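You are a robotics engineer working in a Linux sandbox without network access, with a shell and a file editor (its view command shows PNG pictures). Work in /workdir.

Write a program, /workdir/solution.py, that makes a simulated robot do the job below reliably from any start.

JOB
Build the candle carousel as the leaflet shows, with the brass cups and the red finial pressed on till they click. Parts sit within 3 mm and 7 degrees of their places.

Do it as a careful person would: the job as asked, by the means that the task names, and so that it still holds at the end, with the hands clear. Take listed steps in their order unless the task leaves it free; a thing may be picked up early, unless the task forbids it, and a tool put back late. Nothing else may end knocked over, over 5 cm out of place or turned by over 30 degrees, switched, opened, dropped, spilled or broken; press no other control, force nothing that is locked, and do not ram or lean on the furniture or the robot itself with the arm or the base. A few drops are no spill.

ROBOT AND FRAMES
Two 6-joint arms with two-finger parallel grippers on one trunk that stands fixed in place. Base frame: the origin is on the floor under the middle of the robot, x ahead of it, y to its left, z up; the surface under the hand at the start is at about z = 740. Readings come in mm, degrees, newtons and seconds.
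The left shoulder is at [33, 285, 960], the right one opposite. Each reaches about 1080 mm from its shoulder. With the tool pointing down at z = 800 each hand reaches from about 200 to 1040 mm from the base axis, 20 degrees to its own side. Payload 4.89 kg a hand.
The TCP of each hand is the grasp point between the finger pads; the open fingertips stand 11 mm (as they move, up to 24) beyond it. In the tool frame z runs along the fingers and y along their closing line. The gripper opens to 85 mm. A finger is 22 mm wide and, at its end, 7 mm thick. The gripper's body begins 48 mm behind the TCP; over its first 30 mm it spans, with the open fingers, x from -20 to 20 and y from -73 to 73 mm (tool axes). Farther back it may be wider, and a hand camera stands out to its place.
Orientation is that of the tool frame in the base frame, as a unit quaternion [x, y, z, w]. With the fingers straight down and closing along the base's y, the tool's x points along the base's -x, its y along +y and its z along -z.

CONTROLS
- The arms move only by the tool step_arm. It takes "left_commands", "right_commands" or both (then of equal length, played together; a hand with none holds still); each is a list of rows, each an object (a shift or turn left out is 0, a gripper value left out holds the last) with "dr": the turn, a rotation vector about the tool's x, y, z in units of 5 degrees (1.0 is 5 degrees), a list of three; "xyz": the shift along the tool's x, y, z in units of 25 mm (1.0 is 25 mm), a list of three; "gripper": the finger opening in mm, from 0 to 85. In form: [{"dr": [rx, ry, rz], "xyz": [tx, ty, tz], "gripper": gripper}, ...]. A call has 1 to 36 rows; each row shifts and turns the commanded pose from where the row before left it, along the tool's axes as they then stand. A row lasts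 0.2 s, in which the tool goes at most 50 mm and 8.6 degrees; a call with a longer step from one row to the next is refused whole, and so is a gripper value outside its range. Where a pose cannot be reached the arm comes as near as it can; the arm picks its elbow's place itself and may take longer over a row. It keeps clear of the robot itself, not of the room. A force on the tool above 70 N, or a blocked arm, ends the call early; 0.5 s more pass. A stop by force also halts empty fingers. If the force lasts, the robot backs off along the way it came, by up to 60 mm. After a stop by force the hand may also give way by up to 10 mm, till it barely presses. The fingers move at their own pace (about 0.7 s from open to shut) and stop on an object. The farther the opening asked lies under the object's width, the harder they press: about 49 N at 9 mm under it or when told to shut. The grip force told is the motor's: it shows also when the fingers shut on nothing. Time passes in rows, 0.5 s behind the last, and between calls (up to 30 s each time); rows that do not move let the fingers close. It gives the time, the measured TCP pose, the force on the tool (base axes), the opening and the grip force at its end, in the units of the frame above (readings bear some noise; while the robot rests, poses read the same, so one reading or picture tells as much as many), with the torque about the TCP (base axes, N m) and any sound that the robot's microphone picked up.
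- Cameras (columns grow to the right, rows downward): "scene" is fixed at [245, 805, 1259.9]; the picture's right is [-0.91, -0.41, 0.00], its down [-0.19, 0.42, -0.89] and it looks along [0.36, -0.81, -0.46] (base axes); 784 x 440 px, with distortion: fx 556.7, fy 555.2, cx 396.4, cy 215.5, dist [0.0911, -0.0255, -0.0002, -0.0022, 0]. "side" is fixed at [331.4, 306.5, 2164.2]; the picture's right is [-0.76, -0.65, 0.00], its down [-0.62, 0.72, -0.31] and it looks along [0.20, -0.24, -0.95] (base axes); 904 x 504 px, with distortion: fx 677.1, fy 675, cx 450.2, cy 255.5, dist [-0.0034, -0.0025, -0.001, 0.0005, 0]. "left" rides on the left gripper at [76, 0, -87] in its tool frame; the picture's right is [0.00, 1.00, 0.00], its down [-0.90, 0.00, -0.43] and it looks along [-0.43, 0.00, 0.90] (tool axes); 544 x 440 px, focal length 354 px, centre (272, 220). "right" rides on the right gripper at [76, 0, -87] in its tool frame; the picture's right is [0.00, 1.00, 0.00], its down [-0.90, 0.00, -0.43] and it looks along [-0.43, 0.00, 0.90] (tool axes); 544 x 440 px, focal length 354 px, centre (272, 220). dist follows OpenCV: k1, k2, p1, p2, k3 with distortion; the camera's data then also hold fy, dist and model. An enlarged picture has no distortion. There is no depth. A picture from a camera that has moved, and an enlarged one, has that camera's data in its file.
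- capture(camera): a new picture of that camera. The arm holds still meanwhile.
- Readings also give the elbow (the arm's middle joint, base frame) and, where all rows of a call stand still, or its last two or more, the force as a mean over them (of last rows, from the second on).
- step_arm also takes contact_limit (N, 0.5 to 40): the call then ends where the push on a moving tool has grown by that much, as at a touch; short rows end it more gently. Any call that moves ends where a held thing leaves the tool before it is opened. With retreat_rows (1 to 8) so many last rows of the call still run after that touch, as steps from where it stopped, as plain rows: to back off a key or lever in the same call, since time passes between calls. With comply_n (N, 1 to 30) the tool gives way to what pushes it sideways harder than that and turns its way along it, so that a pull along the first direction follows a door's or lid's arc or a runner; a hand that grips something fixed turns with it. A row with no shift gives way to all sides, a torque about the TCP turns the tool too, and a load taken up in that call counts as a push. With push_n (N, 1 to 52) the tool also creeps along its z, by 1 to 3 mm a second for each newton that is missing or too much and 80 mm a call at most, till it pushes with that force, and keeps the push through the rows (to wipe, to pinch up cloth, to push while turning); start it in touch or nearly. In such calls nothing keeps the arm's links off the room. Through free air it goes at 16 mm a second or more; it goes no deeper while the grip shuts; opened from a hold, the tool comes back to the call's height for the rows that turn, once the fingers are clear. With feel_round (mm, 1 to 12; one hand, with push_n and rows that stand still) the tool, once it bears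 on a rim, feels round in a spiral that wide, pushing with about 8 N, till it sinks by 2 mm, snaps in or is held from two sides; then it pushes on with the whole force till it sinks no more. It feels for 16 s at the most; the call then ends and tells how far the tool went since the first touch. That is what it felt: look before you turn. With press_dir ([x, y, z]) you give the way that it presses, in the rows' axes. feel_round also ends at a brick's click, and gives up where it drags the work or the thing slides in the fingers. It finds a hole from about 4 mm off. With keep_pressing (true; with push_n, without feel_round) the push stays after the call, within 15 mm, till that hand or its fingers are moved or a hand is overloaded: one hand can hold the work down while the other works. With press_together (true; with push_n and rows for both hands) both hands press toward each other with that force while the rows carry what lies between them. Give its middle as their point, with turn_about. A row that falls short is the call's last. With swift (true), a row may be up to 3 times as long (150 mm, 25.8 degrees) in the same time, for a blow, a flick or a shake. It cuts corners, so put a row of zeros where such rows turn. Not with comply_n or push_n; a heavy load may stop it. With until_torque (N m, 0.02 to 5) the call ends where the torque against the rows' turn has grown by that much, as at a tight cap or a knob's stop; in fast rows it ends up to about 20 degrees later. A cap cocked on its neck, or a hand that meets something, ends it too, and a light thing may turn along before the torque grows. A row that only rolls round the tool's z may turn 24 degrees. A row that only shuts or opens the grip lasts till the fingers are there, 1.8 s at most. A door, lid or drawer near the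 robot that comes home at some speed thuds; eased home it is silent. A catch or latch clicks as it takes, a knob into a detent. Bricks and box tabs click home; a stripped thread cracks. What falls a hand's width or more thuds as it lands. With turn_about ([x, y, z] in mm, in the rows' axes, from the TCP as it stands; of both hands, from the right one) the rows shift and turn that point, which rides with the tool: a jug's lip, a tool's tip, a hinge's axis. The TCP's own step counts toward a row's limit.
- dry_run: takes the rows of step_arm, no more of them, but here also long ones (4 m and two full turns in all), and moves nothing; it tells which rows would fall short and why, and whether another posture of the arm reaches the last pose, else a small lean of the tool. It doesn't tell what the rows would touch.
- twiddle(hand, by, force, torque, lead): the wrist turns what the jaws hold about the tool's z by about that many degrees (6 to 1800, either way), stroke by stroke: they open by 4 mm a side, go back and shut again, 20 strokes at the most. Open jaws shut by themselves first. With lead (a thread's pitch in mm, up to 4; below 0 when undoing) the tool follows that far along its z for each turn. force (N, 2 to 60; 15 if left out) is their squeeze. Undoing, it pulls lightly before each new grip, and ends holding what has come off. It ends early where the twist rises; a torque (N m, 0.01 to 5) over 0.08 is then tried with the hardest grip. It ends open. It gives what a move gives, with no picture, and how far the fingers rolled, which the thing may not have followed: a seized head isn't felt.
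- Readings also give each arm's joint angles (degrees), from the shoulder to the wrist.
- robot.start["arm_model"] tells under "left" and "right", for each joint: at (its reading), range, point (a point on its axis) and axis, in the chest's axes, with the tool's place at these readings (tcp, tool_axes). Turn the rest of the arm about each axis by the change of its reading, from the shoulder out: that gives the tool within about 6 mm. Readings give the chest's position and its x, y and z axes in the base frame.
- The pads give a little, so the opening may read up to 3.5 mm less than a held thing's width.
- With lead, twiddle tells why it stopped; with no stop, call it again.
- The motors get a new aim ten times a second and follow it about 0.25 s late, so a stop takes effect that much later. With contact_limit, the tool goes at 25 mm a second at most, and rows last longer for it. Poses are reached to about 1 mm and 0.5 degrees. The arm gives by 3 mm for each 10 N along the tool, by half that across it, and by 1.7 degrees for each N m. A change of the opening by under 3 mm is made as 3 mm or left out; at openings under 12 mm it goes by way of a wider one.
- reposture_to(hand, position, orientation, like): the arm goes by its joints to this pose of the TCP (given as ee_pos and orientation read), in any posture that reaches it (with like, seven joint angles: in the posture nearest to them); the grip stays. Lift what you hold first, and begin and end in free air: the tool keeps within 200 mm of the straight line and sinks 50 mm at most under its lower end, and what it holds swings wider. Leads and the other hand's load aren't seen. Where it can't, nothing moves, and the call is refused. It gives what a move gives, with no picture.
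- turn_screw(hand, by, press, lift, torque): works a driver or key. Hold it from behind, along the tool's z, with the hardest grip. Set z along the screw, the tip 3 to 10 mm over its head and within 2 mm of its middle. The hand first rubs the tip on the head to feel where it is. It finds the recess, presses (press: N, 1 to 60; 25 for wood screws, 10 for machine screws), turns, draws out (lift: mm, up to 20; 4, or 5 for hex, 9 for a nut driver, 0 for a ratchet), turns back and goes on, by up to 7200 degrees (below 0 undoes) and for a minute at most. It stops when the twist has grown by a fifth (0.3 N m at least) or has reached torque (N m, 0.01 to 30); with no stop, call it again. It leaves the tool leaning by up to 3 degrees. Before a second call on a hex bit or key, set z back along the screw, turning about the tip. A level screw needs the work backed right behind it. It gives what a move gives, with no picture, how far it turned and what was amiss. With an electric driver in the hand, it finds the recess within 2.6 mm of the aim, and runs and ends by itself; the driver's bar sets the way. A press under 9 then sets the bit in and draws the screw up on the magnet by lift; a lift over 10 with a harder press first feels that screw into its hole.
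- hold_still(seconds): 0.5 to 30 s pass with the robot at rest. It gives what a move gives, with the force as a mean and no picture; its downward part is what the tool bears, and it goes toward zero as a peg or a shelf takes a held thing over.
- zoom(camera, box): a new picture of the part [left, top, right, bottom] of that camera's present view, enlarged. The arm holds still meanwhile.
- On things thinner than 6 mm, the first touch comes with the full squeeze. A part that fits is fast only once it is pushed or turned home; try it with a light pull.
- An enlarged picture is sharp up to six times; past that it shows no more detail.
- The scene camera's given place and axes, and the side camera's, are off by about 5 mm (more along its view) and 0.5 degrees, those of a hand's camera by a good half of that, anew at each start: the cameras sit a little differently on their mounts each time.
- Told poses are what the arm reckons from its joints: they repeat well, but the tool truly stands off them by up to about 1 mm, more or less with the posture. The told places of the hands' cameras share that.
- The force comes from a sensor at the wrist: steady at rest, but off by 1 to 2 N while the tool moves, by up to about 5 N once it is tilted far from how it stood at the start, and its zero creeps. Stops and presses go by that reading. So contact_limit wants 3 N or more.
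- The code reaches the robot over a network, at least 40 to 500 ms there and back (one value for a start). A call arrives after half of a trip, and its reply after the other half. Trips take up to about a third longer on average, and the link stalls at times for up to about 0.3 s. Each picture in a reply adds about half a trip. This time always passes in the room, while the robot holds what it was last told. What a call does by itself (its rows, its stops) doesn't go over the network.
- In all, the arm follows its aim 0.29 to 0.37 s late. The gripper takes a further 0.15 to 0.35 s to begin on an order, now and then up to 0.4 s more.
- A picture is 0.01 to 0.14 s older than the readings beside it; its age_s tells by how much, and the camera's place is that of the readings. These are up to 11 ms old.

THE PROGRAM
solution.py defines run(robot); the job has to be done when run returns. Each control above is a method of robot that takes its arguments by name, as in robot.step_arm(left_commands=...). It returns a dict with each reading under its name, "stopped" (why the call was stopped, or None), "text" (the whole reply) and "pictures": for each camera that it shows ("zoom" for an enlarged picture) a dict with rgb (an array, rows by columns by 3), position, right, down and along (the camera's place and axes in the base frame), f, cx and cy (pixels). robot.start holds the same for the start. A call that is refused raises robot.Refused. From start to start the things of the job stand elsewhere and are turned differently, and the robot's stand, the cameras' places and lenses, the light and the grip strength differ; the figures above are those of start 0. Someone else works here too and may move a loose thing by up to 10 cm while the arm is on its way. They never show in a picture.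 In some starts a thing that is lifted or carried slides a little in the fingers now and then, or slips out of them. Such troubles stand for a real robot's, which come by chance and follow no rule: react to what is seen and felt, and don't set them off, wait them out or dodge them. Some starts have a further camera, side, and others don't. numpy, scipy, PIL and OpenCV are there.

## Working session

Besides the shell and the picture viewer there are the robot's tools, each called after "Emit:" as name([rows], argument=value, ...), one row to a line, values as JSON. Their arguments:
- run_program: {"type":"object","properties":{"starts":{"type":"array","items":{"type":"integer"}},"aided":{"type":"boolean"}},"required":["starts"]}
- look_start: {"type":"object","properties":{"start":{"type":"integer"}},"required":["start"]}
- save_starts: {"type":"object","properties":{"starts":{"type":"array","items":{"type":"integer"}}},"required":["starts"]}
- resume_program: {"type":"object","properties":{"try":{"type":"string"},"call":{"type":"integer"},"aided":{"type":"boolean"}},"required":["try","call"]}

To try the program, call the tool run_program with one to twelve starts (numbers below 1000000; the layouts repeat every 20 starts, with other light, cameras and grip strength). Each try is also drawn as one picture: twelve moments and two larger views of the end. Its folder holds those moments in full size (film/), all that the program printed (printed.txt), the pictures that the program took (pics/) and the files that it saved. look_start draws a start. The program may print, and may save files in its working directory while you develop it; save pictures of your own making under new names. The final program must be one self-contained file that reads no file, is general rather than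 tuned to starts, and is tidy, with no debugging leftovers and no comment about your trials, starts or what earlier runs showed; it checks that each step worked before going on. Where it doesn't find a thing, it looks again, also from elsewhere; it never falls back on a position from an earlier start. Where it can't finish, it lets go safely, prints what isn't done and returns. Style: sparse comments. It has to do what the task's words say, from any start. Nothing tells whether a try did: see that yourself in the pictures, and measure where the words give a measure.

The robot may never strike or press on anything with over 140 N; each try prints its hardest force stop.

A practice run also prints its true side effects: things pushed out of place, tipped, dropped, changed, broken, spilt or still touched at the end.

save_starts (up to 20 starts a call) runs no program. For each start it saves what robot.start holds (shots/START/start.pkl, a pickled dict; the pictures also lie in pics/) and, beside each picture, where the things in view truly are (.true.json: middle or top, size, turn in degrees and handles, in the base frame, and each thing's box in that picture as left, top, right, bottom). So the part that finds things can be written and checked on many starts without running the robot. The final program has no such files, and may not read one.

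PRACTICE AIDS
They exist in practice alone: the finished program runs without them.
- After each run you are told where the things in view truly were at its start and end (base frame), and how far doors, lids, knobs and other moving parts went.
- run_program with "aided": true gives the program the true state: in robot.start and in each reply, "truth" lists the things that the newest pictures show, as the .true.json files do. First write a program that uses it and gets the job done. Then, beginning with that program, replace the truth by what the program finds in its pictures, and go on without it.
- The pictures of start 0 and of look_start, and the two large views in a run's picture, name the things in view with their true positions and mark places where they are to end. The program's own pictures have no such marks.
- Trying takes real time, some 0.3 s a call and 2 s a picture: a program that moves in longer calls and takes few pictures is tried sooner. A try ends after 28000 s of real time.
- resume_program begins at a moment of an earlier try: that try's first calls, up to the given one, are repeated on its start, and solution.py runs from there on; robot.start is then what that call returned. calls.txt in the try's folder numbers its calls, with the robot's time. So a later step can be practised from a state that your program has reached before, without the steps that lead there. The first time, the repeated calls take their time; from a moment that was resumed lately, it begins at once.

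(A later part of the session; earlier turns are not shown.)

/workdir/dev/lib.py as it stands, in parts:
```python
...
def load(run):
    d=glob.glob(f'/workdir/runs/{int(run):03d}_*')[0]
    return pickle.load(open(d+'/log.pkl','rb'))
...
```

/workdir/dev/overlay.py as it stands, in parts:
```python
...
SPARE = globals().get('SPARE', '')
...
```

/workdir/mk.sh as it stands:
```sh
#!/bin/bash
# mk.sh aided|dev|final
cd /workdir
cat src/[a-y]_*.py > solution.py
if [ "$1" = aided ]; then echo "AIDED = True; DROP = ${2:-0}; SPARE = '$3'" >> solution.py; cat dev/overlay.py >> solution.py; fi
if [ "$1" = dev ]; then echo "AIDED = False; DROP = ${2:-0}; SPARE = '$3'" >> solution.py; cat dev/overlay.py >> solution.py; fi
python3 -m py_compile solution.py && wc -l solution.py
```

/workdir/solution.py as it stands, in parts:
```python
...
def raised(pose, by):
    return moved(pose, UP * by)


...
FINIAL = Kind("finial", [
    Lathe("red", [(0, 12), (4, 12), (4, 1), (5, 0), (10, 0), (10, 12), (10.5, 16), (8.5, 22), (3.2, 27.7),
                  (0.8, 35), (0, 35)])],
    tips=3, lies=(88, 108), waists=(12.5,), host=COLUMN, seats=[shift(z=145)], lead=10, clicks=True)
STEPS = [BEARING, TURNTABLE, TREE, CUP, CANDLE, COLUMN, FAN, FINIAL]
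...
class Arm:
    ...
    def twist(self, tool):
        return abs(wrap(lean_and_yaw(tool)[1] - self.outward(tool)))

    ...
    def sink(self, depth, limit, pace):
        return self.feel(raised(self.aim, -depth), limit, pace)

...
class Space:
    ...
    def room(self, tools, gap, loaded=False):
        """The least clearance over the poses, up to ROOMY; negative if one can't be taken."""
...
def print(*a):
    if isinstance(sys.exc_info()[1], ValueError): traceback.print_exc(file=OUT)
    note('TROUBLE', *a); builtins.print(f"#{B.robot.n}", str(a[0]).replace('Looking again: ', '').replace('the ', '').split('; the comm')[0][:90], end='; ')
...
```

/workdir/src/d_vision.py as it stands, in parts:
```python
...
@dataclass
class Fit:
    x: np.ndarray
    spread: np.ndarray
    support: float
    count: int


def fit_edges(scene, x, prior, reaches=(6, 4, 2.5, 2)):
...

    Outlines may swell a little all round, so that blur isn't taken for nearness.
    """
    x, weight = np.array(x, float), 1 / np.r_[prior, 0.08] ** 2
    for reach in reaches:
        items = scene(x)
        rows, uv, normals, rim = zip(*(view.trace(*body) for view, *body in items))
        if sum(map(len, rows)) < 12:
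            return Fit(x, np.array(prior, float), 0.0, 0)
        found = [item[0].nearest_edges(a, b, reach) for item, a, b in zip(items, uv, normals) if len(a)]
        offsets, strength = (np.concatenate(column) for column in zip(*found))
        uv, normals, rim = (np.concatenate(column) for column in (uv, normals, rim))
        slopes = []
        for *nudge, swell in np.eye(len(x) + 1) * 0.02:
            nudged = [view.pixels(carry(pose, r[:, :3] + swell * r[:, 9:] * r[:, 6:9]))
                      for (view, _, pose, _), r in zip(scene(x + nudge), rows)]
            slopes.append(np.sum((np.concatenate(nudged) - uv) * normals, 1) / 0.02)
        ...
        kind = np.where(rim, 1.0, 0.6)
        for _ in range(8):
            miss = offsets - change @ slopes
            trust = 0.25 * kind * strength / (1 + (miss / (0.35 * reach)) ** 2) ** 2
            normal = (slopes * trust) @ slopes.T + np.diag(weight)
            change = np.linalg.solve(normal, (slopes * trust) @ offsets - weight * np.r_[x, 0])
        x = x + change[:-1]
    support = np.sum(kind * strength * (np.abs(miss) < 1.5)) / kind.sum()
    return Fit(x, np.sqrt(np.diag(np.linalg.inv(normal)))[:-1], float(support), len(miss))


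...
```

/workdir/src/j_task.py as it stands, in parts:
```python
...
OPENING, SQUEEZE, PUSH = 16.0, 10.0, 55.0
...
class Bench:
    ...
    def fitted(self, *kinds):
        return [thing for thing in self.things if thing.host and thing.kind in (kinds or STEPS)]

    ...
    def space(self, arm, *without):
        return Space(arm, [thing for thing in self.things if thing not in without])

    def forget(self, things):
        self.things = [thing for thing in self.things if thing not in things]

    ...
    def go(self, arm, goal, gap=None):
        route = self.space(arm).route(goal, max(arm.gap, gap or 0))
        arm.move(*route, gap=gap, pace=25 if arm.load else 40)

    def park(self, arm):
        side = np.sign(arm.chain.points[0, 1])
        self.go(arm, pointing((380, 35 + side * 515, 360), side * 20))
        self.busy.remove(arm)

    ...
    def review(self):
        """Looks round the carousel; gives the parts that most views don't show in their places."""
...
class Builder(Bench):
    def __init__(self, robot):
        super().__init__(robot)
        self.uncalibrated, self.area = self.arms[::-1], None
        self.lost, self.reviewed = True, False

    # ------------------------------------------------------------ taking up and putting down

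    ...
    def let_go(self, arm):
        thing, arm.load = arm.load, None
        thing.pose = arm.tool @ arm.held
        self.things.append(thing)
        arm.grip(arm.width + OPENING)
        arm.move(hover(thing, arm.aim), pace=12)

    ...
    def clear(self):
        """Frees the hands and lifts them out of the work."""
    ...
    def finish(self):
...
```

```bash
cd /workdir && sed -n 331,600p src/j_task.py; cat dev/overlay.py; cat dev/sum.sh
```

```text
        arm.load, arm.held, arm.width = thing, inverse(arm.tool) @ thing.pose, arm.gap
        if lift:
            arm.move(raised(arm.aim, lift), pace=8, rest=0)
        return arm

    def let_go(self, arm):
        thing, arm.load = arm.load, None
        thing.pose = arm.tool @ arm.held
        self.things.append(thing)
        arm.grip(arm.width + OPENING)
        arm.move(hover(thing, arm.aim), pace=12)

    def resting_places(self, arm):
        """Tool poses that put the load on a free spot, as upright as the grip allows; the best first."""
        kind, space = arm.load.kind, self.space(arm)
        for tilt in (0, *kind.lies[:1], 180):
            rolls = (kind.resting(tilt) @ turn(z=roll) for roll in range(360 if tilt in kind.lies else 1))
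            stance, options = min(rolls, key=lambda pose: (pose @ inverse(arm.held))[2, 2]), []
            for spot in self.area if (stance @ inverse(arm.held))[2, 2] < -0.4 else ():
                free = space.distance(spot[None] + 20 * UP, 230) - (kind.height / 2 if tilt else kind.radius)
                reach = max(np.linalg.norm((spot - other.chain.points[0])[:2]) for other in self.arms)
                for yaw in range(0, 360, 30) if free > 30 else ():
                    tool = shift(*spot) @ turn(z=yaw) @ stance @ inverse(arm.held)
                    cost = apart(tool, arm.aim) / 30 + max(reach - 800, 0) / 10 + arm.twist(tool) / 30
                    options.append((min(free, 130) / 4 - cost, tool))
            for _, tool in sorted(options, key=lambda option: -option[0])[:200]:
                regrips = [pose for pose, _ in next(grips(Thing(kind, tool @ arm.held)), [])[:1]] if tilt else []
                if space.room([raised(pose, up) for pose in [tool] + regrips for up in (3, 50)], arm.width + OPENING) > 12:
                    yield tool

    def set_down(self, arm):
        tool = next(self.resting_places(arm), arm.load.pose @ inverse(arm.held))
        place = tool @ arm.held
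        self.go(arm, raised(tool, 15))
        with suppress(Trouble):
            if self.check_hold(arm):
                arm.move(raised(place @ inverse(arm.held), 15))
        arm.sink(25, 4, 1.2)
        self.let_go(arm)

    # ------------------------------------------------------------ fitting

    def lookout(self, arm, tool):
        """A pose above the given one from which the camera sees past the load."""
        kind = arm.load.kind
        return arm.within_reach(raised(tool, max(kind.lead + 60, 110 - kind.tips))
                                @ shift(x=-40 if kind.radius < 30 else -55))

    def best_seat(self, arm, host, seat):
        """The seat turned so that the hand has the most room; None if this grip won't do."""
        kind, space = arm.load.kind, self.space(arm)

        def worth(seat):
            tool = host.pose @ seat @ inverse(arm.held)
            room = min(space.room([raised(tool, up) for up in (0, 30, 60)], arm.width + OPENING),
                       2 * space.room([self.lookout(arm, tool)], arm.width, True))
            return min(room, 15) - arm.twist(tool) / 40 if room > 2 else -np.inf

        best = max((seat @ turn(z=yaw) for yaw in np.arange(0, 360, kind.period or 15)), key=worth)
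        return best if arm.held[2, 2] < -0.99 and worth(best) > -np.inf else None

    def insert(self, arm, host, seat):
        """Slides the load onto its seat, trying a little aside where it stands on the rim."""
        kind = arm.load.kind

        def goal():
            return host.pose @ seat @ inverse(arm.held)

        self.go(arm, self.lookout(arm, goal()))
        self.inspect(arm, self.base, search=10, height=0.2)
        if host is not self.base:
            view = self.inspect(arm, host, search=4, height=0.2)
            if kind is TREE:
                self.orient([view], host)
        self.check_hold(arm)
        for aside in ((0, 0), (2, 0), (-2, 0), (0, 1.5), (0, -1.5), (4, 0), (-4, 0)):
            self.go(arm, raised(goal(), kind.lead + 8) @ shift(*aside))
            if self.check_hold(arm):
                arm.move(raised(goal(), kind.lead + 8) @ shift(*aside))
            arm.snapped = False
            arm.sink(kind.lead + 11, 4, 1.5)
            arm.press(8)
            if arm.snapped or (arm.tool - goal())[2, 3] < min(kind.lead - 4, 6):
                if kind.clicks:
                    arm.press(PUSH)
                return
            arm.move(raised(goal(), kind.lead + 8) @ shift(*aside), pace=5, rest=0)
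        raise Trouble(f"the {kind.name} does not go on")

    def press_home(self, arm, thing):
        """Presses on the top of a part with the fingers nearly shut."""
        top, space = carry(thing.pose, UP * (thing.kind.height + finger_reach(12) + 6)), self.space(arm, thing)
        tools = [pointing(top, arm.outward(thing.pose) + wrap(yaw)) for yaw in range(0, 360, 15)]
        self.go(arm, max(tools, key=lambda tool: min(space.room([raised(tool, -18)], 12), 15) - arm.twist(tool) / 40), 12)
        if arm.sink(24, 4, 1.5):
            arm.press(PUSH)
        arm.move(hover(thing, arm.aim), pace=8)
        if not arm.snapped:
            raise Trouble(f"the {thing.kind.name} does not click")

    def confirm(self, arm, thing, seat):
        """Looks whether a part that was just let go sits in its place, if need be twice."""
        for again in (False, True):
            if again:
                self.step_aside(arm, arm.aim)
            thing.pose = seat
            with suppress(Trouble):
                self.inspect(arm, thing, search=5, height=0.2, tilt=1)
                if sits(thing.kind, thing.pose, seat):
                    return
        raise Trouble(f"the {thing.kind.name} does not sit in its place")

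    def fill(self, things, host, index):
        """Takes one of the things up and fits it, or else puts it down for a better grip."""
        grip = self.choose(things, host.pose)
        if grip is None:
            return self.set_aside(things[0])
        arm, thing, kind = self.take(grip), grip.thing, grip.thing.kind
        seat = None if index is None else self.best_seat(arm, host, kind.seats[index])
        if seat is None:
            return self.set_down(arm)
        self.insert(arm, host, seat)
        if arm.snapped:
            thing.host, thing.seat = host, index
        self.let_go(arm)
        if not arm.snapped:
            self.confirm(arm, thing, host.pose @ kind.seats[index])
            if kind.clicks:
                self.press_home(arm, thing)
        thing.local, thing.host, thing.seat = kind.seats[index], host, index
        self.setbacks, self.reviewed = 0, False

    def align(self, turntable, twist):
        """Turns the turntable by one of its trees."""
        grip = self.choose(self.fitted(TREE))
        if grip is None:
            raise Trouble("there is no room to turn the turntable")
        arm, tree, steps = self.take(grip, lift=0), grip.thing, np.linspace(0, np.clip(twist, -25, 25), 8)
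        arm.move(*(turntable.pose @ turn(z=step) @ inverse(turntable.pose) @ arm.aim for step in steps))
        turntable.pose = spun(turntable.pose, z=steps[-1])
        self.let_go(arm)
        tree.local, tree.host = TREE.seats[tree.seat], turntable

    def put_right(self):
        """Reviews the work. Whatever is out of place counts as loose, with what would bar the way to it."""
        astray, turntable = self.review(), self.fitted(TURNTABLE)[0]
        twist = -wrap(heading((inverse(TURNTABLE.seats[0]) @ turntable.local)[:3, 0]), 120)
        twisted = len(self.fitted(TREE)) == 3 and abs(twist) > (5 if self.fitted(COLUMN) else 2 + self.setbacks / 2)
        if twisted or any(thing.kind is not FAN for thing in astray):
            astray += [thing for thing in self.fitted(COLUMN, FAN) if thing not in astray]
        if astray:
            self.forget(astray)
            raise Trouble("out of place or in the way: " + ", ".join(thing.kind.name for thing in astray))
        if twisted:
            self.align(turntable, twist)
        self.reviewed = not twisted

    # ------------------------------------------------------------ keeping on

    def clear(self):
        """Frees the hands and lifts them out of the work."""
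        for arm in self.busy:
            arm.send([STILL] * 3)
            if arm.emptied:
                arm.load = None
            if not arm.load and arm.gap > 2 and arm.reading("finger_force") > 5:
                arm.grip(arm.gap + OPENING)
            if arm.aim[2, 3] < 300:
                arm.move(arm.within_reach(raised(arm.aim, 50)), pace=10, rest=0)
            if arm.load:
                self.set_down(arm)

    def mark_area(self):
        """Spots among the laid-out parts, where the table is known to be bare."""
        parts = [thing for thing in self.things if thing.kind.host] + [self.base]
        planes = ConvexHull(np.concatenate([thing.cloud[::9, :2] for thing in parts])).equations
        grid = np.mgrid[380:800:30, -400:420:30, 0:1].reshape(3, -1).T
        self.area = grid[(grid[:, :2] @ planes[:, :2].T + planes[:, 2]).max(1) < 25]

    def vacancy(self):
        """The kind, host and seat that come next in the leaflet."""
        for kind in STEPS:
            hosts = [self.base] if kind.host is BASE else self.fitted(kind.host)
            for host, index in product(hosts, range(len(kind.seats))):
                if not any(thing.host is host and thing.seat == index for thing in self.fitted(kind)):
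                    return kind, host, index

    def next_step(self):
        if self.lost:
            self.clear()
            self.survey()
            self.lost = False
        if self.uncalibrated:
            self.calibrate(self.uncalibrated[0])
            self.uncalibrated, self.setbacks = self.uncalibrated[1:], 0
            return
        if self.area is None:
            self.recognise()
            self.mark_area()
        kind, host, index = self.vacancy()
        loose = [thing for thing in self.things if thing.kind.host and not thing.host]
        strays = [thing for thing in loose if np.linalg.norm(thing.middle[:2] - self.base.pose[:2, 3]) < BASE.radius]
        first = max(strays, key=lambda thing: thing.middle[2]).kind if strays else kind
        things = [thing for thing in strays or loose if thing.kind is first]
        doubtful = self.setbacks > (2 if strays else 0) or not strays and kind in (COLUMN, FINIAL)
        if self.setbacks and first not in self.sought:
            self.seek(first)
        elif doubtful and not self.reviewed and self.fitted(TREE):
            self.put_right()
        elif not things:
            raise Trouble(f"no loose {kind.name} is in sight")
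        else:
            self.fill(things, host, index if first is kind else None)

    def build(self):
        """Works through the steps, with a fresh look after each trouble."""
        for _ in range(MOST_STEPS):
            if self.fitted(FINIAL) or self.setbacks > SETBACKS:
                break
            try:
                self.next_step()
            except (Trouble, ValueError, self.robot.Refused) as trouble:
                print(f"Looking again: {trouble}")
                self.lost, self.reviewed, self.setbacks = True, False, self.setbacks + 1

    def finish(self):
        with suppress(Trouble, self.robot.Refused):
            self.clear()
            if self.fitted(FINIAL):
                self.forget(self.review())
            self.park(self.busy[0])
        for kind in STEPS:
            missing = CONTENTS[kind] - len(self.fitted(kind))
            if missing:
                print(f"Not in place: {missing} x {kind.name}")


def run(robot):
    builder = Builder(robot)
    builder.build()
    builder.finish()


# ================================================================ development overlay
import sys, pickle, time, traceback, builtins
np.set_printoptions(suppress=True, precision=2, linewidth=200)
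NAMES={'carousel base':BASE,'steel bearing':BEARING,'white turntable':TURNTABLE,'wooden fir tree':TREE,'brass candle cup':CUP,'small red candle':CANDLE,'turned column':COLUMN,'fan wheel':FAN,'red finial':FINIAL,'candle block':BLOCK,'clear dome':DOME,'clock head':CLOCK,'carousel leaflet':LEAFLET}
LOG={'views':[],'notes':[],'truth':[]}
OUT=open('log.txt','w'); LAST={}
def say(*a): builtins.print(*a,file=OUT,flush=True)
def note(*a): say(f"#{B.robot.n}", *a)
def print(*a):
    if isinstance(sys.exc_info()[1], ValueError): traceback.print_exc(file=OUT)
    note('TROUBLE', *a); builtins.print(f"#{B.robot.n}", str(a[0]).replace('Looking again: ', '').replace('the ', '').split('; the comm')[0][:90], end='; ')
class Spy:
    def __init__(self, robot):
        self.robot, self.start, self.Refused, self.n, self.truth = robot, robot.start, robot.Refused, 0, list(robot.start.get('truth', []))
        LOG['truth'].append((0, self.truth))
    def __getattr__(self, name):
        def call(**kw):
            self.n += 1
            r = getattr(self.robot, name)(**kw)
            if r.get('truth'): self.truth = r['truth']; LOG['truth'].append((self.n, r['truth']))
            if name == 'step_arm':
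                side = 'left' if 'left_commands' in kw else 'right'
                opts = {k: v for k, v in kw.items() if 'commands' not in k}
                extra = {k: v for k, v in r.items() if k not in ('text', 'pictures', 'truth', 'stopped', 'time_s') and not k.startswith(('left', 'right', 'chest', 'stopped'))}
                say(f"  #{self.n} t={r['time_s']} {side[0]} {len(kw[side + '_commands'])}r", opts or '', r[side + '_ee_pos'], 'F', r.get(side + '_mean force', r[side + '_force']), 'g', r[side + '_finger_gap'], r[side + '_finger_force'], (r['stopped'] or '').replace('the force on the tool changed by as much as was asked','TOUCH').split('; the commanded pose now')[0], extra or '')
            elif r.get('heard'): say(f"  #{self.n} heard", r['heard'])
            return r
        return call
def wrap_method(cls, name):
    def deco(f):
        old = getattr(cls, name) if cls else globals()[name]
        new = lambda *a, **k: f(old, *a, **k)
        setattr(cls, name, new) if cls else globals().__setitem__(name, new)
    return deco
@wrap_method(Arm, 'look')
def _(old, self, *a, **k):
    v = old(self, *a, **k)
    LOG['views'].append(dict(n=self.robot.n, side=self.side, gap=v.gap, picture=v.picture, mount=self.mount, level=self.level,
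        things=[(t.kind.name, t.pose, bool(t.host)) for t in B.things], load=self.load and (self.load.kind.name, self.held)))
    if not a: LOG['views'][-1]['tag'] = 'survey'
    LAST['view'] = v
    return v
def nearest_truth(kind, pose):
    ts = [t for t in B.robot.truth if NAMES.get(t['name']) is kind]
    if not ts: return ''
    c = carry(pose, UP * {CANDLE: 35}.get(kind, kind.height / 2))
    t = min(ts, key=lambda t: np.linalg.norm(np.array(t['centre']) - [0, 0, 740] - c))
    return f"| true-est {(np.array(t['centre']) - [0, 0, 740] - c).round(1)} tilt {t['tilt']}"
@wrap_method(None, 'fit_body')
def _(old, *a, **k):
    LAST['fit'] = fit = old(*a, **k); LAST.setdefault('fits', []).append(fit); return fit
@wrap_method(Builder, 'inspect')
def _(old, self, arm, thing, *a, **k):
    try: return old(self, arm, thing, *a, **k)
    finally:
        fit = LAST['fit']
        note(f"inspect {thing.kind.name} at {thing.pose[:3,3].round(1)} x={fit.x.round(1)} s={fit.support:.2f} n={fit.count}", nearest_truth(thing.kind, thing.pose))
@wrap_method(Builder, 'check_hold')
def _(old, self, arm):
    LAST['fits'] = []; slid = None
    try: slid = old(self, arm); return slid
    finally:
        fit = max(LAST['fits'], key=lambda f: f.support)
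        note(f"hold {arm.load.kind.name}{' SLID' * bool(slid)} x={fit.x.round(1)} sd={fit.spread.round(1)} s={fit.support:.2f}/{len(LAST['fits'])} held={arm.held[:3,3].round(1)} {angle_between(-arm.held[:3,2], UP):.0f}", nearest_truth(arm.load.kind, LAST['view'].tool @ arm.held))
@wrap_method(Builder, 'calibrate')
def _(old, self, arm):
    r = old(self, arm)
    note(f"calibrated {arm.side} level={arm.level:.2f} mount={arm.mount[:3,3]} {rotation_vector(arm.mount)} s={LAST['fit'].support:.2f}"); return r
@wrap_method(Builder, 'insert')
def _(old, self, arm, host, seat):
    LAST['seat'] = host, seat
    try: return old(self, arm, host, seat)
    finally: LAST['seat'] = None
@wrap_method(Arm, 'press')
def _(old, self, force):
    def off(): return (self.tool - LAST['seat'][0].pose @ LAST['seat'][1] @ inverse(self.held))[:3, 3].round(1) if LAST.get('seat') else ''
    before = off(); old(self, force)
    note(f"press {force} off {before} -> {off()}", 'snapped' * self.snapped)
@wrap_method(Builder, 'take')
def _(old, self, g, **k):
    note(f"take {g.thing.kind.name} {g.arm.side} tilt={g.thing.tilt:.0f} pitch={angle_between(-g.local[:3,2], UP):.0f} lean={np.linalg.norm(lean_and_yaw(g.tool)[0]):.0f} twist={g.arm.twist(g.tool):.0f} width={g.width:.0f} gap={g.gap}")
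    fitted = g.thing.host; g.arm.fuse = None; arm = old(self, g, **k)
    if DROP and RNG.random() < DROP and not fitted and self.setbacks < 2 and g.thing.kind.name[:4] not in SPARE: arm.fuse = int(RNG.integers(10, 44))
    return arm
SPARE = globals().get('SPARE', '')
@wrap_method(Builder, 'study')
def _(old, self, thing, known):
    m, t = thing.middle, thing.tilt; r = old(self, thing, known); n = sum(d['n'] > self.robot.n - 7 for d in LOG['views'])
    note(f"study {thing.kind.name} {m.round()} {t:.0f} -> {r} {thing.middle.round()} {thing.tilt:.0f} s={[round(f.support, 2) for f in LAST['fits'][-3:]]}", nearest_truth(thing.kind, thing.pose))
    LOG.setdefault('studies', []).append(dict(n=self.robot.n, kind=thing.kind.name, middle=m, tilt=t, pose=thing.pose, ok=r, known=[(o.kind.name, o.pose) for o in known]))
    return r
@wrap_method(None, 'sits')
def _(old, kind, pose, seat):
    r = old(kind, pose, seat)
    if not r: note(f"  sits? {kind.name} off {(inverse(seat) @ pose)[:3,3].round(1)} {rotation_vector(inverse(seat) @ pose).round(1)} s={LAST['fit'].support:.2f}")
    return r
@wrap_method(Builder, 'review')
def _(old, self):
    LAST['fits'] = []; r = old(self)
    note('review', [t.kind.name for t in r], 'twist', *[f"{wrap(heading(t.local[:3,0]) - 60, 120):.1f}" for t in self.fitted(TURNTABLE)], ' '.join(f"{f.support * 100:.0f}" for f in LAST['fits'])); return r
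@wrap_method(Builder, 'set_down')
def _(old, self, arm):
    note('set_down'); return old(self, arm)
@wrap_method(Builder, 'set_aside')
def _(old, self, thing, *a):
    note('set_aside', thing.kind.name, thing.middle.round(), len(a and a[0])); return old(self, thing, *a)
@wrap_method(None, 'examine')
def _(old, views, kind, pose, others):
    pose, support = old(views, kind, pose, others); LAST['seen'].append((pose, support)); return pose, support
@wrap_method(None, 'find')
def _(old, views, kind, count, known, least):
    LAST['seen'] = []; found = old(views, kind, count, known, least)
    def text(pose, s): return f"[{s:.2f} {pose[:3,3].round().astype(int)} {angle_between(pose[:3,2],UP):.0f}]"
    mine = [(p, s) for p, s in LAST['seen'] if any(p is t.local for t in found)]
    rest = sorted([(p, s) for p, s in LAST['seen'] if not any(p is t.local for t in found)], key=lambda m: -m[1])[:1]
    note(f"find {kind.name} {len(found)}/{count}", *[text(*m) for m in mine], 'next', *[text(*m) for m in rest])
    return found
@wrap_method(Builder, 'orient')
def _(old, self, views, disc):
    before = disc.pose; old(self, views, disc); d = wrap(heading(disc.pose[:3,0]) - heading(before[:3,0]))
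    if abs(d) > 1.5 or disc.pose is before: note('orient', disc.kind.name, f"{d:.1f} s={LAST['fit'].support:.2f}")
@wrap_method(Builder, 'align')
def _(old, self, disc, twist):
    note('align', f"{twist:.1f}"); old(self, disc, twist)
@wrap_method(Arm, 'follow')
def _(old, self, poses, gap=None, **options):
    if self.load and getattr(self, 'fuse', None) is not None and not options:
        if self.fuse + 2 < len(poses) or len(poses) > 14:
            k, self.fuse = min(self.fuse, len(poses) - 4, 32), None
            rows = self.rows(poses[:k + 3]); rows[max(k - 1, 0)]['gripper'] = self.width + 8
            self.send(rows[:36]); self.aim = poses[:k + 3][:36][-1] if not self.reply['stopped'] else self.tool
            self.grip(self.width - SQUEEZE)
            raise Trouble(f"TESTDROP {self.load.kind.name} from {(poses[k] @ self.held)[:3,3].round()}")
        self.fuse = max(self.fuse - len(poses), 0) if self.fuse > len(poses) - 3 and len(poses) < 12 else None
    return old(self, poses, gap, **options)
@wrap_method(Builder, 'survey')
def _(old, self):
    n = len(LOG['truth']); old(self)
    ts = {(t['name'], tuple(np.round(np.array(t['centre']) / 6))): t for _, tt in LOG['truth'][n:] for t in tt}
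    odd = [f"{t['name']} {np.array(t['centre']) - [0, 0, 740]} tilt {t['tilt']} yaw {t['yaw']}" for t in ts.values() if NAMES.get(t['name']) in STEPS and t['tilt'] > 3 and not (t['tilt'] == 88 and 'finial' in t['name'])]
    if odd: note('fallen:', *odd)
def verdict(robot):
    ts = {}
    for camera in ('scene', 'left', 'right', 'side'):
        with suppress(Exception):
            for t in robot.capture(camera=camera).get('truth', []): ts[t['name'], tuple(t['centre'])] = t
    ts = list(ts.values()); LOG['end'] = ts
    base = [t for t in ts if t['name'] == 'carousel base']
    if not base: return
    origin = shift(*base[0]['centre'][:2]) @ turn(z=base[0]['yaw'] + 90); worst = []
    def seats(kind): return [origin] if kind is BASE else [h @ s for h in seats(kind.host) for s in kind.seats]
    for t in ts:
        kind = NAMES.get(t['name'])
        if kind in STEPS:
            p = np.array([*t['centre'][:2], t['foot_top_z'][0] - 740])
            s = min(seats(kind), key=lambda s: np.linalg.norm(s[:3, 3] - p))
            yaw = wrap(t['yaw'] + {TURNTABLE: 30}.get(kind, 0) - heading(s[:3, 0]), kind.period) if kind.period else 0
            note('end', kind.name, (p - s[:3, 3]).round(1), 'tilt', t['tilt'], f'yaw {yaw:.0f}')
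            worst.append((np.linalg.norm(p - s[:3, 3]), t['tilt'], abs(yaw)))
    builtins.print('VERDICT', len(worst), np.max(worst, 0).round(1))
def run(robot):
    global B, RNG
    RNG = np.random.default_rng(int(robot.start['pictures']['left']['rgb'].sum()))
    t0 = time.process_time()
    B = Builder(Spy(robot))
    try:
        B.build()
        B.finish()
    except Exception: traceback.print_exc(file=OUT); builtins.print(traceback.format_exc()[-160:])
    if AIDED: verdict(robot)
    say('cpu', round(time.process_time() - t0), 'pictures', len(LOG['views'])); OUT.close()
    pickle.dump(LOG, open('log.pkl', 'wb'))
#!/bin/bash
for d in "$@"; do echo == $d; grep -v "^  \|find " /workdir/runs/$d/log.txt | grep -v "inspect\|hold\|press\| end \|tilt=0 pitch=0\|set_down\|review \[\]\|calibrated" | grep -v "study.* 0 -> True.* 0 s=\[0.[89]" | sed 's/Looking again: //' | cut -c1-150; done
```

```bash
cd /workdir && ls runs | tail -20 && dev/sum.sh 015_start118 | head -120
```

```text
011_start106
011_start107
011_start108
011_start109
011_start110
012_start111
012_start112
013_start113
013_start114
013_start115
013_start116
014_start117
014_start118
014_start119
014_start120
014_start129
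014_start130
015_start117
015_start118
015_start130
== 015_start118
#98 TROUBLE TESTDROP turntable from [730. 146. 130.]
#113 fallen: white turntable [728. 163.  45.] tilt 30 yaw 50.0
#121 study turntable [741. 166.  22.] 0 -> True [728. 164.  45.] 30 s=[0.88, 0.88, 0.83] | true-est [ 0.3 -1.1  0.3] tilt 30
#121 take turntable left tilt=30 pitch=0 lean=30 twist=3 width=22 gap=38
#153 TROUBLE TESTDROP tree from [796.  75. 142.]
#168 fallen: wooden fir tree [ 776. -187.   12.] tilt 102 yaw 23.0
#189 study tree [ 776. -188.   10.] 103 -> True [ 775. -188.   12.] 102 s=[0.9, 0.81, 0.91] | true-est [0.8 1.1 0.5] tilt 102
#200 TROUBLE TESTDROP tree from [793.  77. 142.]
#215 fallen: wooden fir tree [723.  94.  33.] tilt 102 yaw -22.0 wooden fir tree [ 776. -187.   12.] tilt 102 yaw 23.0
#222 study tree [ 776. -188.   10.] 103 -> True [ 775. -188.   11.] 102 s=[0.9, 0.81, 0.91] | true-est [0.8 1.2 0.6] tilt 102
#237 study tree [722.  94.  32.] 102 -> True [722.  95.  33.] 102 s=[0.9, 0.79, 0.8] | true-est [ 0.8 -0.6  0.2] tilt 102
#237 take tree left tilt=102 pitch=135 lean=33 twist=58 width=27 gap=43
#251 take tree left tilt=102 pitch=58 lean=44 twist=10 width=27 gap=43
#300 TROUBLE TESTDROP tree from [746.  68. 142.]
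#315 fallen: wooden fir tree [ 776. -187.   12.] tilt 102 yaw 23.0
#321 study tree [ 776. -188.   10.] 103 -> True [ 775. -188.   11.] 102 s=[0.9, 0.8, 0.92] | true-est [0.8 1.1 0.7] tilt 102
#342 TROUBLE TESTDROP tree from [745.   4. 142.]
#357 fallen: wooden fir tree [ 776. -187.   12.] tilt 102 yaw 23.0 wooden fir tree [ 844. -200.   12.] tilt 102 yaw 133.0
#363 study tree [ 775. -188.   11.] 102 -> True [ 775. -188.   12.] 102 s=[0.9, 0.8, 0.92] | true-est [1.  1.2 0.5] tilt 102
#370 study tree [ 842. -202.   12.] 102 -> True [ 843. -201.   12.] 102 s=[0.92, 0.86, 0.88] | true-est [ 1.2  1.4 -0. ] tilt 102
#377 take tree right tilt=102 pitch=58 lean=44 twist=64 width=27 gap=43
#415 take tree right tilt=102 pitch=100 lean=2 twist=67 width=27 gap=43
#428 TROUBLE TESTDROP tree from [523. 123.  32.]
#443 fallen: wooden fir tree [556. 178.  12.] tilt 102 yaw 149.0
#450 study tree [556. 179.  11.] 103 -> True [556. 179.  12.] 102 s=[0.91, 0.82, 0.85] | true-est [ 0.3 -1.2  0.2] tilt 102
#457 take tree left tilt=102 pitch=58 lean=44 twist=110 width=27 gap=43
#498 TROUBLE the brass cup is not where it was
#535 study brass cup [885. -90.  15.] 0 -> True [885. -88.  14.] 0 s=[0.78, 0.79, 0.84] | true-est [ 0.6 -0.9  0.8] tilt 0
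#552 TROUBLE TESTDROP brass cup from [667. 212. 122.]
#567 fallen: brass candle cup [640. 251.  14.] tilt 104 yaw -149.0
#581 study brass cup [639. 252.  14.] 103 -> True [639. 252.  14.] 104 s=[0.87, 0.78, 0.81] | true-est [ 0.8 -0.6  0.5] tilt 104
#592 take brass cup left tilt=104 pitch=58 lean=46 twist=55 width=21 gap=37
#646 TROUBLE TESTDROP brass cup from [766.  57. 122.]
#661 orient turntable 7.2 s=0.66
#661 fallen: wooden fir tree [737. -46.  33.] tilt 102 yaw 81.0 brass candle cup [807.  28.  36.] tilt 96 yaw -164.0
#673 study brass cup [652. 594.  14.] 103 -> False [677. 592.  15.] 96 s=[0.39, 0.36, 0.41] | true-est [ 147.1 -387.6    0.3] tilt 0
#680 study brass cup [801.  41.  35.] 103 -> True [807.  29.  36.] 95 s=[0.82, 0.83, 0.86] | true-est [ 0.4 -1.3  0.2] tilt 96
#680 take brass cup left tilt=95 pitch=95 lean=0 twist=14 width=31 gap=47
#691 TROUBLE TESTDROP brass cup from [560. 215.  97.]
#706 fallen: wooden fir tree [738. -46.  33.] tilt 102 yaw 82.0
#714 study brass cup [567. 113.  15.] 0 -> True [567. 113.  15.] 1 s=[0.86, 0.81, 0.8] | true-est [ 1.1 -1.   0.1] tilt 0
#728 review ['tree'] twist 4.2 84 81 81 70 89 11 87 86 85 79 70 84 21 83 90 87 83 70 86 17 84
#728 TROUBLE out of place or in the way: tree
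#743 fallen: wooden fir tree [738. -46.  33.] tilt 102 yaw 82.0
#750 study tree [739. -48.  27.] 0 -> True [737. -47.  33.] 102 s=[0.75, 0.92, 0.9] | true-est [0.9 1.  0.1] tilt 102
#757 take tree right tilt=102 pitch=101 lean=20 twist=54 width=56 gap=72
#764 TROUBLE the tree is not between the fingers
#780 fallen: wooden fir tree [748. -51.  33.] tilt 102 yaw 71.0
#787 study tree [748. -51.  31.] 103 -> True [747. -50.  32.] 102 s=[0.78, 0.88, 0.78] | true-est [ 0.6 -1.   0.9] tilt 102
#794 take tree left tilt=102 pitch=87 lean=20 twist=44 width=43 gap=52
#802 TROUBLE the tree is not between the fingers
#817 orient turntable 7.6 s=0.78
#817 fallen: wooden fir tree [746. -56.  33.] tilt 102 yaw 53.0
#824 study tree [746. -57.  31.] 103 -> True [746. -58.  33.] 102 s=[0.85, 0.83, 0.88] | true-est [0.  1.6 0.2] tilt 102
#831 take tree left tilt=102 pitch=102 lean=0 twist=44 width=31 gap=40
#850 take tree left tilt=102 pitch=58 lean=44 twist=151 width=27 gap=43
#853 TROUBLE the tree is not where it was
#869 orient turntable 1.6 s=0.84
#869 fallen: wooden fir tree [567. 290.  12.] tilt 102 yaw 108.0
#877 study tree [566. 290.  12.] 102 -> True [566. 291.  11.] 102 s=[0.76, 0.9, 0.76] | true-est [ 0.6 -0.5  0.7] tilt 102
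#884 take tree left tilt=102 pitch=55 lean=47 twist=10 width=27 gap=43
#1044 align -11.6
#1061 orient turntable 1.9 s=0.89
#1098 TROUBLE TESTDROP fan wheel from [ 742. -119.  277.]
#1112 fallen: fan wheel [ 744. -137.   26.] tilt 9 yaw -170.0
#1119 study fan wheel [ 744. -136.   19.] 0 -> True [ 743. -139.   26.] 9 s=[0.84, 0.91, 0.92] | true-est [ 0.8  1.6 -0.4] tilt 9
#1126 take fan wheel right tilt=9 pitch=0 lean=9 twist=21 width=26 gap=42
#1139 TROUBLE the fan wheel is askew in the fingers
#1187 TROUBLE the fan wheel is askew in the fingers
#1251 take finial left tilt=88 pitch=58 lean=30 twist=158 width=20 gap=36
#1277 TROUBLE TESTDROP finial from [561. 199. 240.]
#1291 fallen: red finial [578. 181.  10.] tilt 108 yaw 53.0
#1299 study finial [577. 182.   9.] 108 -> True [578. 182.   9.] 108 s=[0.97, 0.96, 0.97] | true-est [ 0.1 -0.6  1. ] tilt 108
#1306 take finial left tilt=108 pitch=100 lean=8 twist=30 width=20 gap=36
#1317 TROUBLE TESTDROP finial from [545. 191.  34.]
cpu 1507 pictures 484
```

```bash
cd /workdir && cp -r src v/src_015 && ./mk.sh final && (python3 -m pyflakes solution.py 2>&1 | head; python3 -m pycodestyle --version 2>&1 | head -1); awk 'length>120 {print FILENAME": "FNR": "length}' src/*.py; python3 - <<'E'
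import ast,re
s=open('solution.py').read()
t=ast.parse(s)
names=set()
for n in ast.walk(t):
    if isinstance(n,(ast.FunctionDef,ast.ClassDef)): names.add(n.name)
    if isinstance(n,ast.Name) and isinstance(n.ctx,ast.Store): names.add(n.id)
    if isinstance(n,ast.Attribute) and isinstance(n.ctx,ast.Store): names.add(n.attr)
    if isinstance(n,ast.alias): names.add(n.asname or n.name)
    if isinstance(n,ast.AnnAssign): names.add(n.target.id)
for n in sorted(names):
    if len(re.findall(r'\b'+re.escape(n)+r'\b',s))<2: print('once:',n)
print(len(re.findall(r'\.spread',s)))
E
```

```text
1773 solution.py
python3.13: No module named pyflakes
python3.13: No module named pycodestyle
src/j_task.py: 358: 123
src/j_task.py: 424: 122
once: spread
0
```

```bash
cd /workdir && ls shots | tr '\n' ' ' && python3 - <<'E'
import json,glob
for s in sorted(glob.glob('shots/*'),key=lambda s:int(s.split('/')[1])):
    ts={}
    for f in glob.glob(s+'/pics/*.true.json'):
        d=json.load(open(f))
        d=d if isinstance(d,list) else d.get('things',d)
        for t in d: ts[t['name'],tuple(t.get('centre',t.get('middle',[0])))]=t
    b=[t for t in ts.values() if t['name']=='carousel base']
    print(s,[(t['centre'],t['yaw']) for t in b],len(ts), sorted(set(n for n,_ in ts)-{'carousel base','steel bearing','white turntable','wooden fir tree','brass candle cup','small red candle','turned column','fan wheel','red finial'}))
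E
```

```text
0 1 10 11 12 13 14 15 16 17 18 19 2 3 4 5 6 7 8 9 shots/0 [([523.0, 58.0, 769.0], 44.0)] 16 ['candle block']
shots/1 [([595.0, -70.0, 769.0], -92.0)] 16 ['clear dome']
shots/2 [([602.0, -47.0, 769.0], -89.0)] 16 ['clock head']
shots/3 [([595.0, 20.0, 769.0], -90.0)] 16 ['clock head']
shots/4 [([660.0, 4.0, 769.0], -95.0)] 16 ['clear dome']
shots/5 [([640.0, 73.0, 769.0], -91.0)] 16 ['candle block']
shots/6 [([576.0, 15.0, 769.0], -87.0)] 16 ['clock head']
shots/7 [([595.0, -30.0, 769.0], -90.0)] 16 ['clock head']
shots/8 [([598.0, -82.0, 769.0], -91.0)] 16 ['candle block']
shots/9 [([541.0, 119.0, 769.0], -97.0)] 16 ['candle block']
shots/10 [([695.0, 70.0, 769.0], -90.0)] 16 ['candle block']
shots/11 [([578.0, 209.0, 769.0], -96.0)] 16 ['candle block']
shots/12 [([485.0, 49.0, 769.0], -170.0)] 16 ['clear dome']
shots/13 [([645.0, 20.0, 769.0], -90.0)] 16 ['clock head']
shots/14 [([595.0, 70.0, 769.0], -90.0)] 16 ['clear dome']
shots/15 [([657.0, 74.0, 769.0], -87.0)] 16 ['clock head']
shots/16 [([595.0, 70.0, 769.0], -90.0)] 16 ['candle block']
shots/17 [([618.0, 61.0, 769.0], -92.0)] 16 ['candle block']
shots/18 [([745.0, 20.0, 769.0], -90.0)] 16 ['candle block']
shots/19 [([571.0, 67.0, 769.0], -91.0)] 16 ['clear dome']
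```

```bash
cd /workdir && cat dev/ed.py && python3 - <<'E'
exec(open('dev/ed.py').read())
import re
def edit(f, pairs):
    s=open(f).read()
    for a,b in pairs:
        assert s.count(a)==1,(f,a,s.count(a))
        s=s.replace(a,b)
    open(f,'w').write(s)
edit('src/d_vision.py',[
("""class Fit:
    x: np.ndarray
    spread: np.ndarray
""",'''class Fit:
    """support is the share of the count outline points that lie on edges."""
    x: np.ndarray
'''),
("return Fit(x, np.array(prior, float), 0.0, 0)","return Fit(x, 0.0, 0)"),
("return Fit(x, np.sqrt(np.diag(np.linalg.inv(normal)))[:-1], float(support), len(miss))","return Fit(x, float(support), len(miss))"),
])
edit('dev/overlay.py',[(" sd={fit.spread.round(1)}","")])
edit('src/j_task.py',[
("""                if space.room([raised(pose, up) for pose in [tool] + regrips for up in (3, 50)], arm.width + OPENING) > 12:
                    yield tool
""","""                needed = [raised(pose, up) for pose in [tool] + regrips for up in (3, 50)]
                if space.room(needed, arm.width + OPENING) > 12:
                    yield tool
"""),
("""        self.go(arm, max(tools, key=lambda tool: min(space.room([raised(tool, -18)], 12), 15) - arm.twist(tool) / 40), 12)
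""","""        above = max(tools, key=lambda tool: min(space.room([raised(tool, -18)], 12), 15) - arm.twist(tool) / 40)
        self.go(arm, above, 12)
"""),
("""        self.uncalibrated, self.area = self.arms[::-1], None
        self.lost, self.reviewed = True, False
""","""        self.uncalibrated, self.area = self.arms[::-1], None
        self.lost, self.reviewed = True, False
        self.mishaps = Trouble, ValueError, robot.Refused  # ValueError: a fit without a solution
"""),
("except (Trouble, ValueError, self.robot.Refused) as trouble:","except self.mishaps as trouble:"),
("""    def finish(self):
        with suppress(Trouble, self.robot.Refused):
            self.clear()
            if self.fitted(FINIAL):
                self.forget(self.review())
            self.park(self.busy[0])
        for kind in STEPS:
""","""    def finish(self):
        \"\"\"Empties the hands, takes a last look, draws the arms back and tells what is missing.\"\"\"
        with suppress(*self.mishaps):
            self.clear()
        for arm in self.busy:
            with suppress(*self.mishaps):
                if arm.load:
                    arm.sink(arm.aim[2, 3], 4, 2)
                    self.let_go(arm)
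        with suppress(*self.mishaps):
            if self.fitted(FINIAL):
                self.forget(self.review())
        for arm in list(self.busy):
            with suppress(*self.mishaps):
                self.park(arm)
        for kind in STEPS:
"""),
])
E
cat > mk.sh <<'E'
#!/bin/bash
# mk.sh aided|dev|final
cd /workdir
python3 -c "
import glob
open('solution.py','w').write('\n\n\n'.join(open(f).read().strip('\n') for f in sorted(glob.glob('src/[a-y]_*.py')))+'\n')"
if [ "$1" = aided ]; then echo "AIDED = True; DROP = ${2:-0}; SPARE = '$3'" >> solution.py; cat dev/overlay.py >> solution.py; fi
if [ "$1" = dev ]; then echo "AIDED = False; DROP = ${2:-0}; SPARE = '$3'" >> solution.py; cat dev/overlay.py >> solution.py; fi
python3 -m py_compile solution.py && wc -l solution.py
E
./mk.sh dev
```

```text
def sub(path, old, new, count=1):
    s=open(path).read(); assert s.count(old)>=1, (path, old); open(path,'w').write(s.replace(old,new,count))
def between(path, a, b, new):
    s=open(path).read(); i=s.index(a); j=s.index(b,i) if b else len(s); open(path,'w').write(s[:i]+new+s[j:])
1966 solution.py
```

Emit:
run_program(starts=[1,2,3,4])

```text
start 1: the program ran to its end; ended at 1098 s after 430 calls; force stops 0; side effects: none; picture: runs/016_start1/film.png
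truly, at the start (base frame, mm): carousel base middle [595.0, -70.0, 769.0], turned -92.0 degrees; steel bearing middle [431.0, -78.0, 746.0], turned 138.0 degrees; white turntable middle [606.0, 136.0, 762.0], turned -45.0 degrees; wooden fir tree middle [814.0, 255.0, 767.0], turned 21.0 degrees; wooden fir tree middle [780.0, 184.0, 767.0], turned -26.0 degrees; wooden fir tree middle [417.0, -139.0, 767.0], turned -45.0 degrees; turned column middle [722.0, 105.0, 817.0], turned 81.0 degrees; fan wheel middle [644.0, -344.0, 757.0], turned 4.0 degrees; small red candle middle [452.0, -265.0, 781.0], turned 108.0 degrees; small red candle middle [466.0, -308.0, 781.0], turned 108.0 degrees; small red candle middle [480.0, -350.0, 781.0], turned 108.0 degrees; red finial middle [558.0, 305.0, 751.0], turned 11.0 degrees; brass candle cup middle [492.0, 181.0, 755.0], turned -39.0 degrees; brass candle cup middle [774.0, -80.0, 755.0], turned 111.0 degrees; brass candle cup middle [772.0, -204.0, 755.0], turned 171.0 degrees; clear dome middle [695.0, 430.0, 834.0], turned 90.0 degrees
truly, at the end (base frame, mm): carousel base middle [595.0, -69.0, 769.0], turned -91.0 degrees; steel bearing middle [595.0, -70.0, 767.0], turned 123.0 degrees; white turntable middle [595.0, -69.0, 795.0], turned -92.0 degrees; wooden fir tree middle [612.0, -101.0, 808.0], turned -11.0 degrees; wooden fir tree middle [559.0, -68.0, 808.0], turned -40.0 degrees; wooden fir tree middle [614.0, -38.0, 808.0], turned -32.0 degrees; turned column middle [595.0, -69.0, 880.0], turned 65.0 degrees; fan wheel middle [595.0, -69.0, 930.0], turned 58.0 degrees; small red candle middle [552.0, -139.0, 811.0], turned 121.0 degrees; small red candle middle [555.0, 3.0, 811.0], turned 166.0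 degrees; small red candle middle [677.0, -71.0, 811.0], turned 166.0 degrees; red finial middle [595.0, -69.0, 965.0], turned -32.0 degrees; brass candle cup middle [677.0, -71.0, 776.0], turned -54.0 degrees; brass candle cup middle [552.0, -140.0, 776.0], turned 141.0 degrees; brass candle cup middle [555.0, 2.0, 776.0], turned 126.0 degrees; clock head middle [520.0, 395.0, 783.0], turned -90.0 degrees

start 2: the program ran to its end; ended at 1082 s after 430 calls; force stops 0; side effects: none; picture: runs/016_start2/film.png
truly, at the start (base frame, mm): carousel base middle [602.0, -47.0, 769.0], turned -89.0 degrees; steel bearing middle [672.0, 175.0, 746.0], turned -29.0 degrees; white turntable middle [491.0, 177.0, 762.0], turned 86.0 degrees; wooden fir tree middle [744.0, 149.0, 767.0], turned 100.0 degrees; wooden fir tree middle [607.0, 288.0, 767.0], turned 3.0 degrees; wooden fir tree middle [426.0, 37.0, 767.0], turned 154.0 degrees; turned column middle [677.0, 96.0, 817.0], turned 106.0 degrees; fan wheel middle [689.0, -283.0, 757.0], turned -163.0 degrees; small red candle middle [393.0, -163.0, 781.0], turned 61.0 degrees; small red candle middle [371.0, -203.0, 781.0], turned 61.0 degrees; small red candle middle [350.0, -242.0, 781.0], turned 61.0 degrees; red finial middle [603.0, 134.0, 751.0], turned -19.0 degrees; brass candle cup middle [778.0, 56.0, 755.0], turned -23.0 degrees; brass candle cup middle [748.0, -16.0, 755.0], turned 101.0 degrees; brass candle cup middle [743.0, -77.0, 755.0], turned -175.0 degrees; clock head middle [520.0, 445.0, 783.0], turned -90.0 degrees
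truly, at the end (base frame, mm): carousel base middle [601.0, -47.0, 769.0], turned -89.0 degrees; steel bearing middle [601.0, -47.0, 767.0], turned -12.0 degrees; white turntable middle [601.0, -47.0, 795.0], turned 31.0 degrees; wooden fir tree middle [620.0, -78.0, 808.0], turned 70.0 degrees; wooden fir tree middle [565.0, -48.0, 808.0], turned -26.0 degrees; wooden fir tree middle [618.0, -15.0, 808.0], turned 101.0 degrees; turned column middle [601.0, -47.0, 880.0], turned 93.0 degrees; fan wheel middle [601.0, -47.0, 930.0], turned -119.0 degrees; small red candle middle [562.0, -118.0, 811.0], turned 63.0 degrees; small red candle middle [559.0, 24.0, 811.0], turned 62.0 degrees; small red candle middle [684.0, -45.0, 811.0], turned 62.0 degrees; red finial middle [601.0, -47.0, 965.0], turned -13.0 degrees; brass candle cup middle [562.0, -119.0, 776.0], turned -126.0 degrees; brass candle cup middle [559.0, 23.0, 776.0], turned 42.0 degrees; brass candle cup middle [683.0, -45.0, 776.0], turned -174.0 degrees; clock head middle [520.0, 445.0, 783.0], turned -90.0 degrees

start 3: the program ran to its end; ended at 1290 s after 490 calls; force stops 0; side effects: none; picture: runs/016_start3/film.png
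truly, at the start (base frame, mm): carousel base middle [595.0, 20.0, 769.0], turned -90.0 degrees; steel bearing middle [398.0, 6.0, 746.0], turned -38.0 degrees; white turntable middle [460.0, 284.0, 762.0], turned 90.0 degrees; wooden fir tree middle [846.0, 350.0, 767.0], turned -104.0 degrees; wooden fir tree middle [530.0, 171.0, 767.0], turned 90.0 degrees; wooden fir tree middle [416.0, 127.0, 767.0], turned -70.0 degrees; turned column middle [746.0, 196.0, 817.0], turned 102.0 degrees; fan wheel middle [682.0, -230.0, 757.0], turned 94.0 degrees; small red candle middle [517.0, -201.0, 781.0], turned 86.0 degrees; small red candle middle [514.0, -246.0, 781.0], turned 86.0 degrees; small red candle middle [510.0, -291.0, 781.0], turned 86.0 degrees; red finial middle [632.0, 265.0, 751.0], turned -2.0 degrees; brass candle cup middle [756.0, 99.0, 755.0], turned 106.0 degrees; brass candle cup middle [774.0, -66.0, 755.0], turned -20.0 degrees; brass candle cup middle [688.0, 198.0, 755.0], turned 150.0 degrees; clock head middle [520.0, 495.0, 783.0], turned -90.0 degrees
truly, at the end (base frame, mm): carousel base middle [593.0, 19.0, 769.0], turned -89.0 degrees; steel bearing middle [593.0, 19.0, 767.0], turned -37.0 degrees; white turntable middle [593.0, 20.0, 795.0], turned 32.0 degrees; wooden fir tree middle [610.0, 52.0, 808.0], turned -73.0 degrees; wooden fir tree middle [557.0, 18.0, 808.0], turned 158.0 degrees; wooden fir tree middle [612.0, -11.0, 808.0], turned -52.0 degrees; turned column middle [593.0, 20.0, 880.0], turned 74.0 degrees; fan wheel middle [593.0, 20.0, 930.0], turned 107.0 degrees; small red candle middle [554.0, -52.0, 811.0], turned 101.0 degrees; small red candle middle [551.0, 90.0, 811.0], turned 81.0 degrees; small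 red candle middle [675.0, 20.0, 811.0], turned 71.0 degrees; red finial middle [593.0, 20.0, 965.0], turned -10.0 degrees; brass candle cup middle [675.0, 20.0, 776.0], turned 90.0 degrees; brass candle cup middle [552.0, 90.0, 776.0], turned 72.0 degrees; brass candle cup middle [553.0, -52.0, 776.0], turned -133.0 degrees; clock head middle [520.0, 495.0, 783.0], turned -90.0 degrees
#110 tree has slipped out;

start 4: the program ran to its end; ended at 1155 s after 450 calls; force stops 0; side effects: none; picture: runs/016_start4/film.png
truly, at the start (base frame, mm): carousel base middle [660.0, 4.0, 769.0], turned -95.0 degrees; steel bearing middle [723.0, 146.0, 746.0], turned -82.0 degrees; white turntable middle [567.0, 257.0, 762.0], turned -88.0 degrees; wooden fir tree middle [892.0, 222.0, 767.0], turned 132.0 degrees; wooden fir tree middle [645.0, 345.0, 767.0], turned 48.0 degrees; wooden fir tree middle [672.0, 240.0, 767.0], turned 29.0 degrees; turned column middle [859.0, 1.0, 817.0], turned 54.0 degrees; fan wheel middle [772.0, -331.0, 757.0], turned -163.0 degrees; small red candle middle [594.0, -247.0, 781.0], turned 100.0 degrees; small red candle middle [602.0, -292.0, 781.0], turned 100.0 degrees; small red candle middle [610.0, -336.0, 781.0], turned 100.0 degrees; red finial middle [747.0, 216.0, 751.0], turned 161.0 degrees; brass candle cup middle [773.0, 281.0, 755.0], turned -164.0 degrees; brass candle cup middle [839.0, 75.0, 755.0], turned 77.0 degrees; brass candle cup middle [822.0, -181.0, 755.0], turned 178.0 degrees; clear dome middle [795.0, 480.0, 834.0], turned 90.0 degrees
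truly, at the end (base frame, mm): carousel base middle [659.0, 4.0, 769.0], turned -95.0 degrees; steel bearing middle [659.0, 4.0, 767.0], turned -87.0 degrees; white turntable middle [659.0, 4.0, 795.0], turned -94.0 degrees; wooden fir tree middle [675.0, -29.0, 808.0], turned 97.0 degrees; wooden fir tree middle [679.0, 34.0, 808.0], turned 75.0 degrees; wooden fir tree middle [624.0, 6.0, 808.0], turned 9.0 degrees; turned column middle [659.0, 4.0, 880.0], turned 65.0 degrees; fan wheel middle [659.0, 4.0, 930.0], turned -124.0 degrees; small red candle middle [613.0, -64.0, 811.0], turned 123.0 degrees; small red candle middle [624.0, 78.0, 811.0], turned -153.0 degrees; small red candle middle [741.0, -3.0, 811.0], turned 170.0 degrees; red finial middle [659.0, 4.0, 965.0], turned -19.0 degrees; brass candle cup middle [741.0, -3.0, 776.0], turned 179.0 degrees; brass candle cup middle [613.0, -64.0, 776.0], turned 11.0 degrees; brass candle cup middle [624.0, 78.0, 776.0], turned -98.0 degrees; clock head middle [620.0, 445.0, 783.0], turned -90.0 degrees
```

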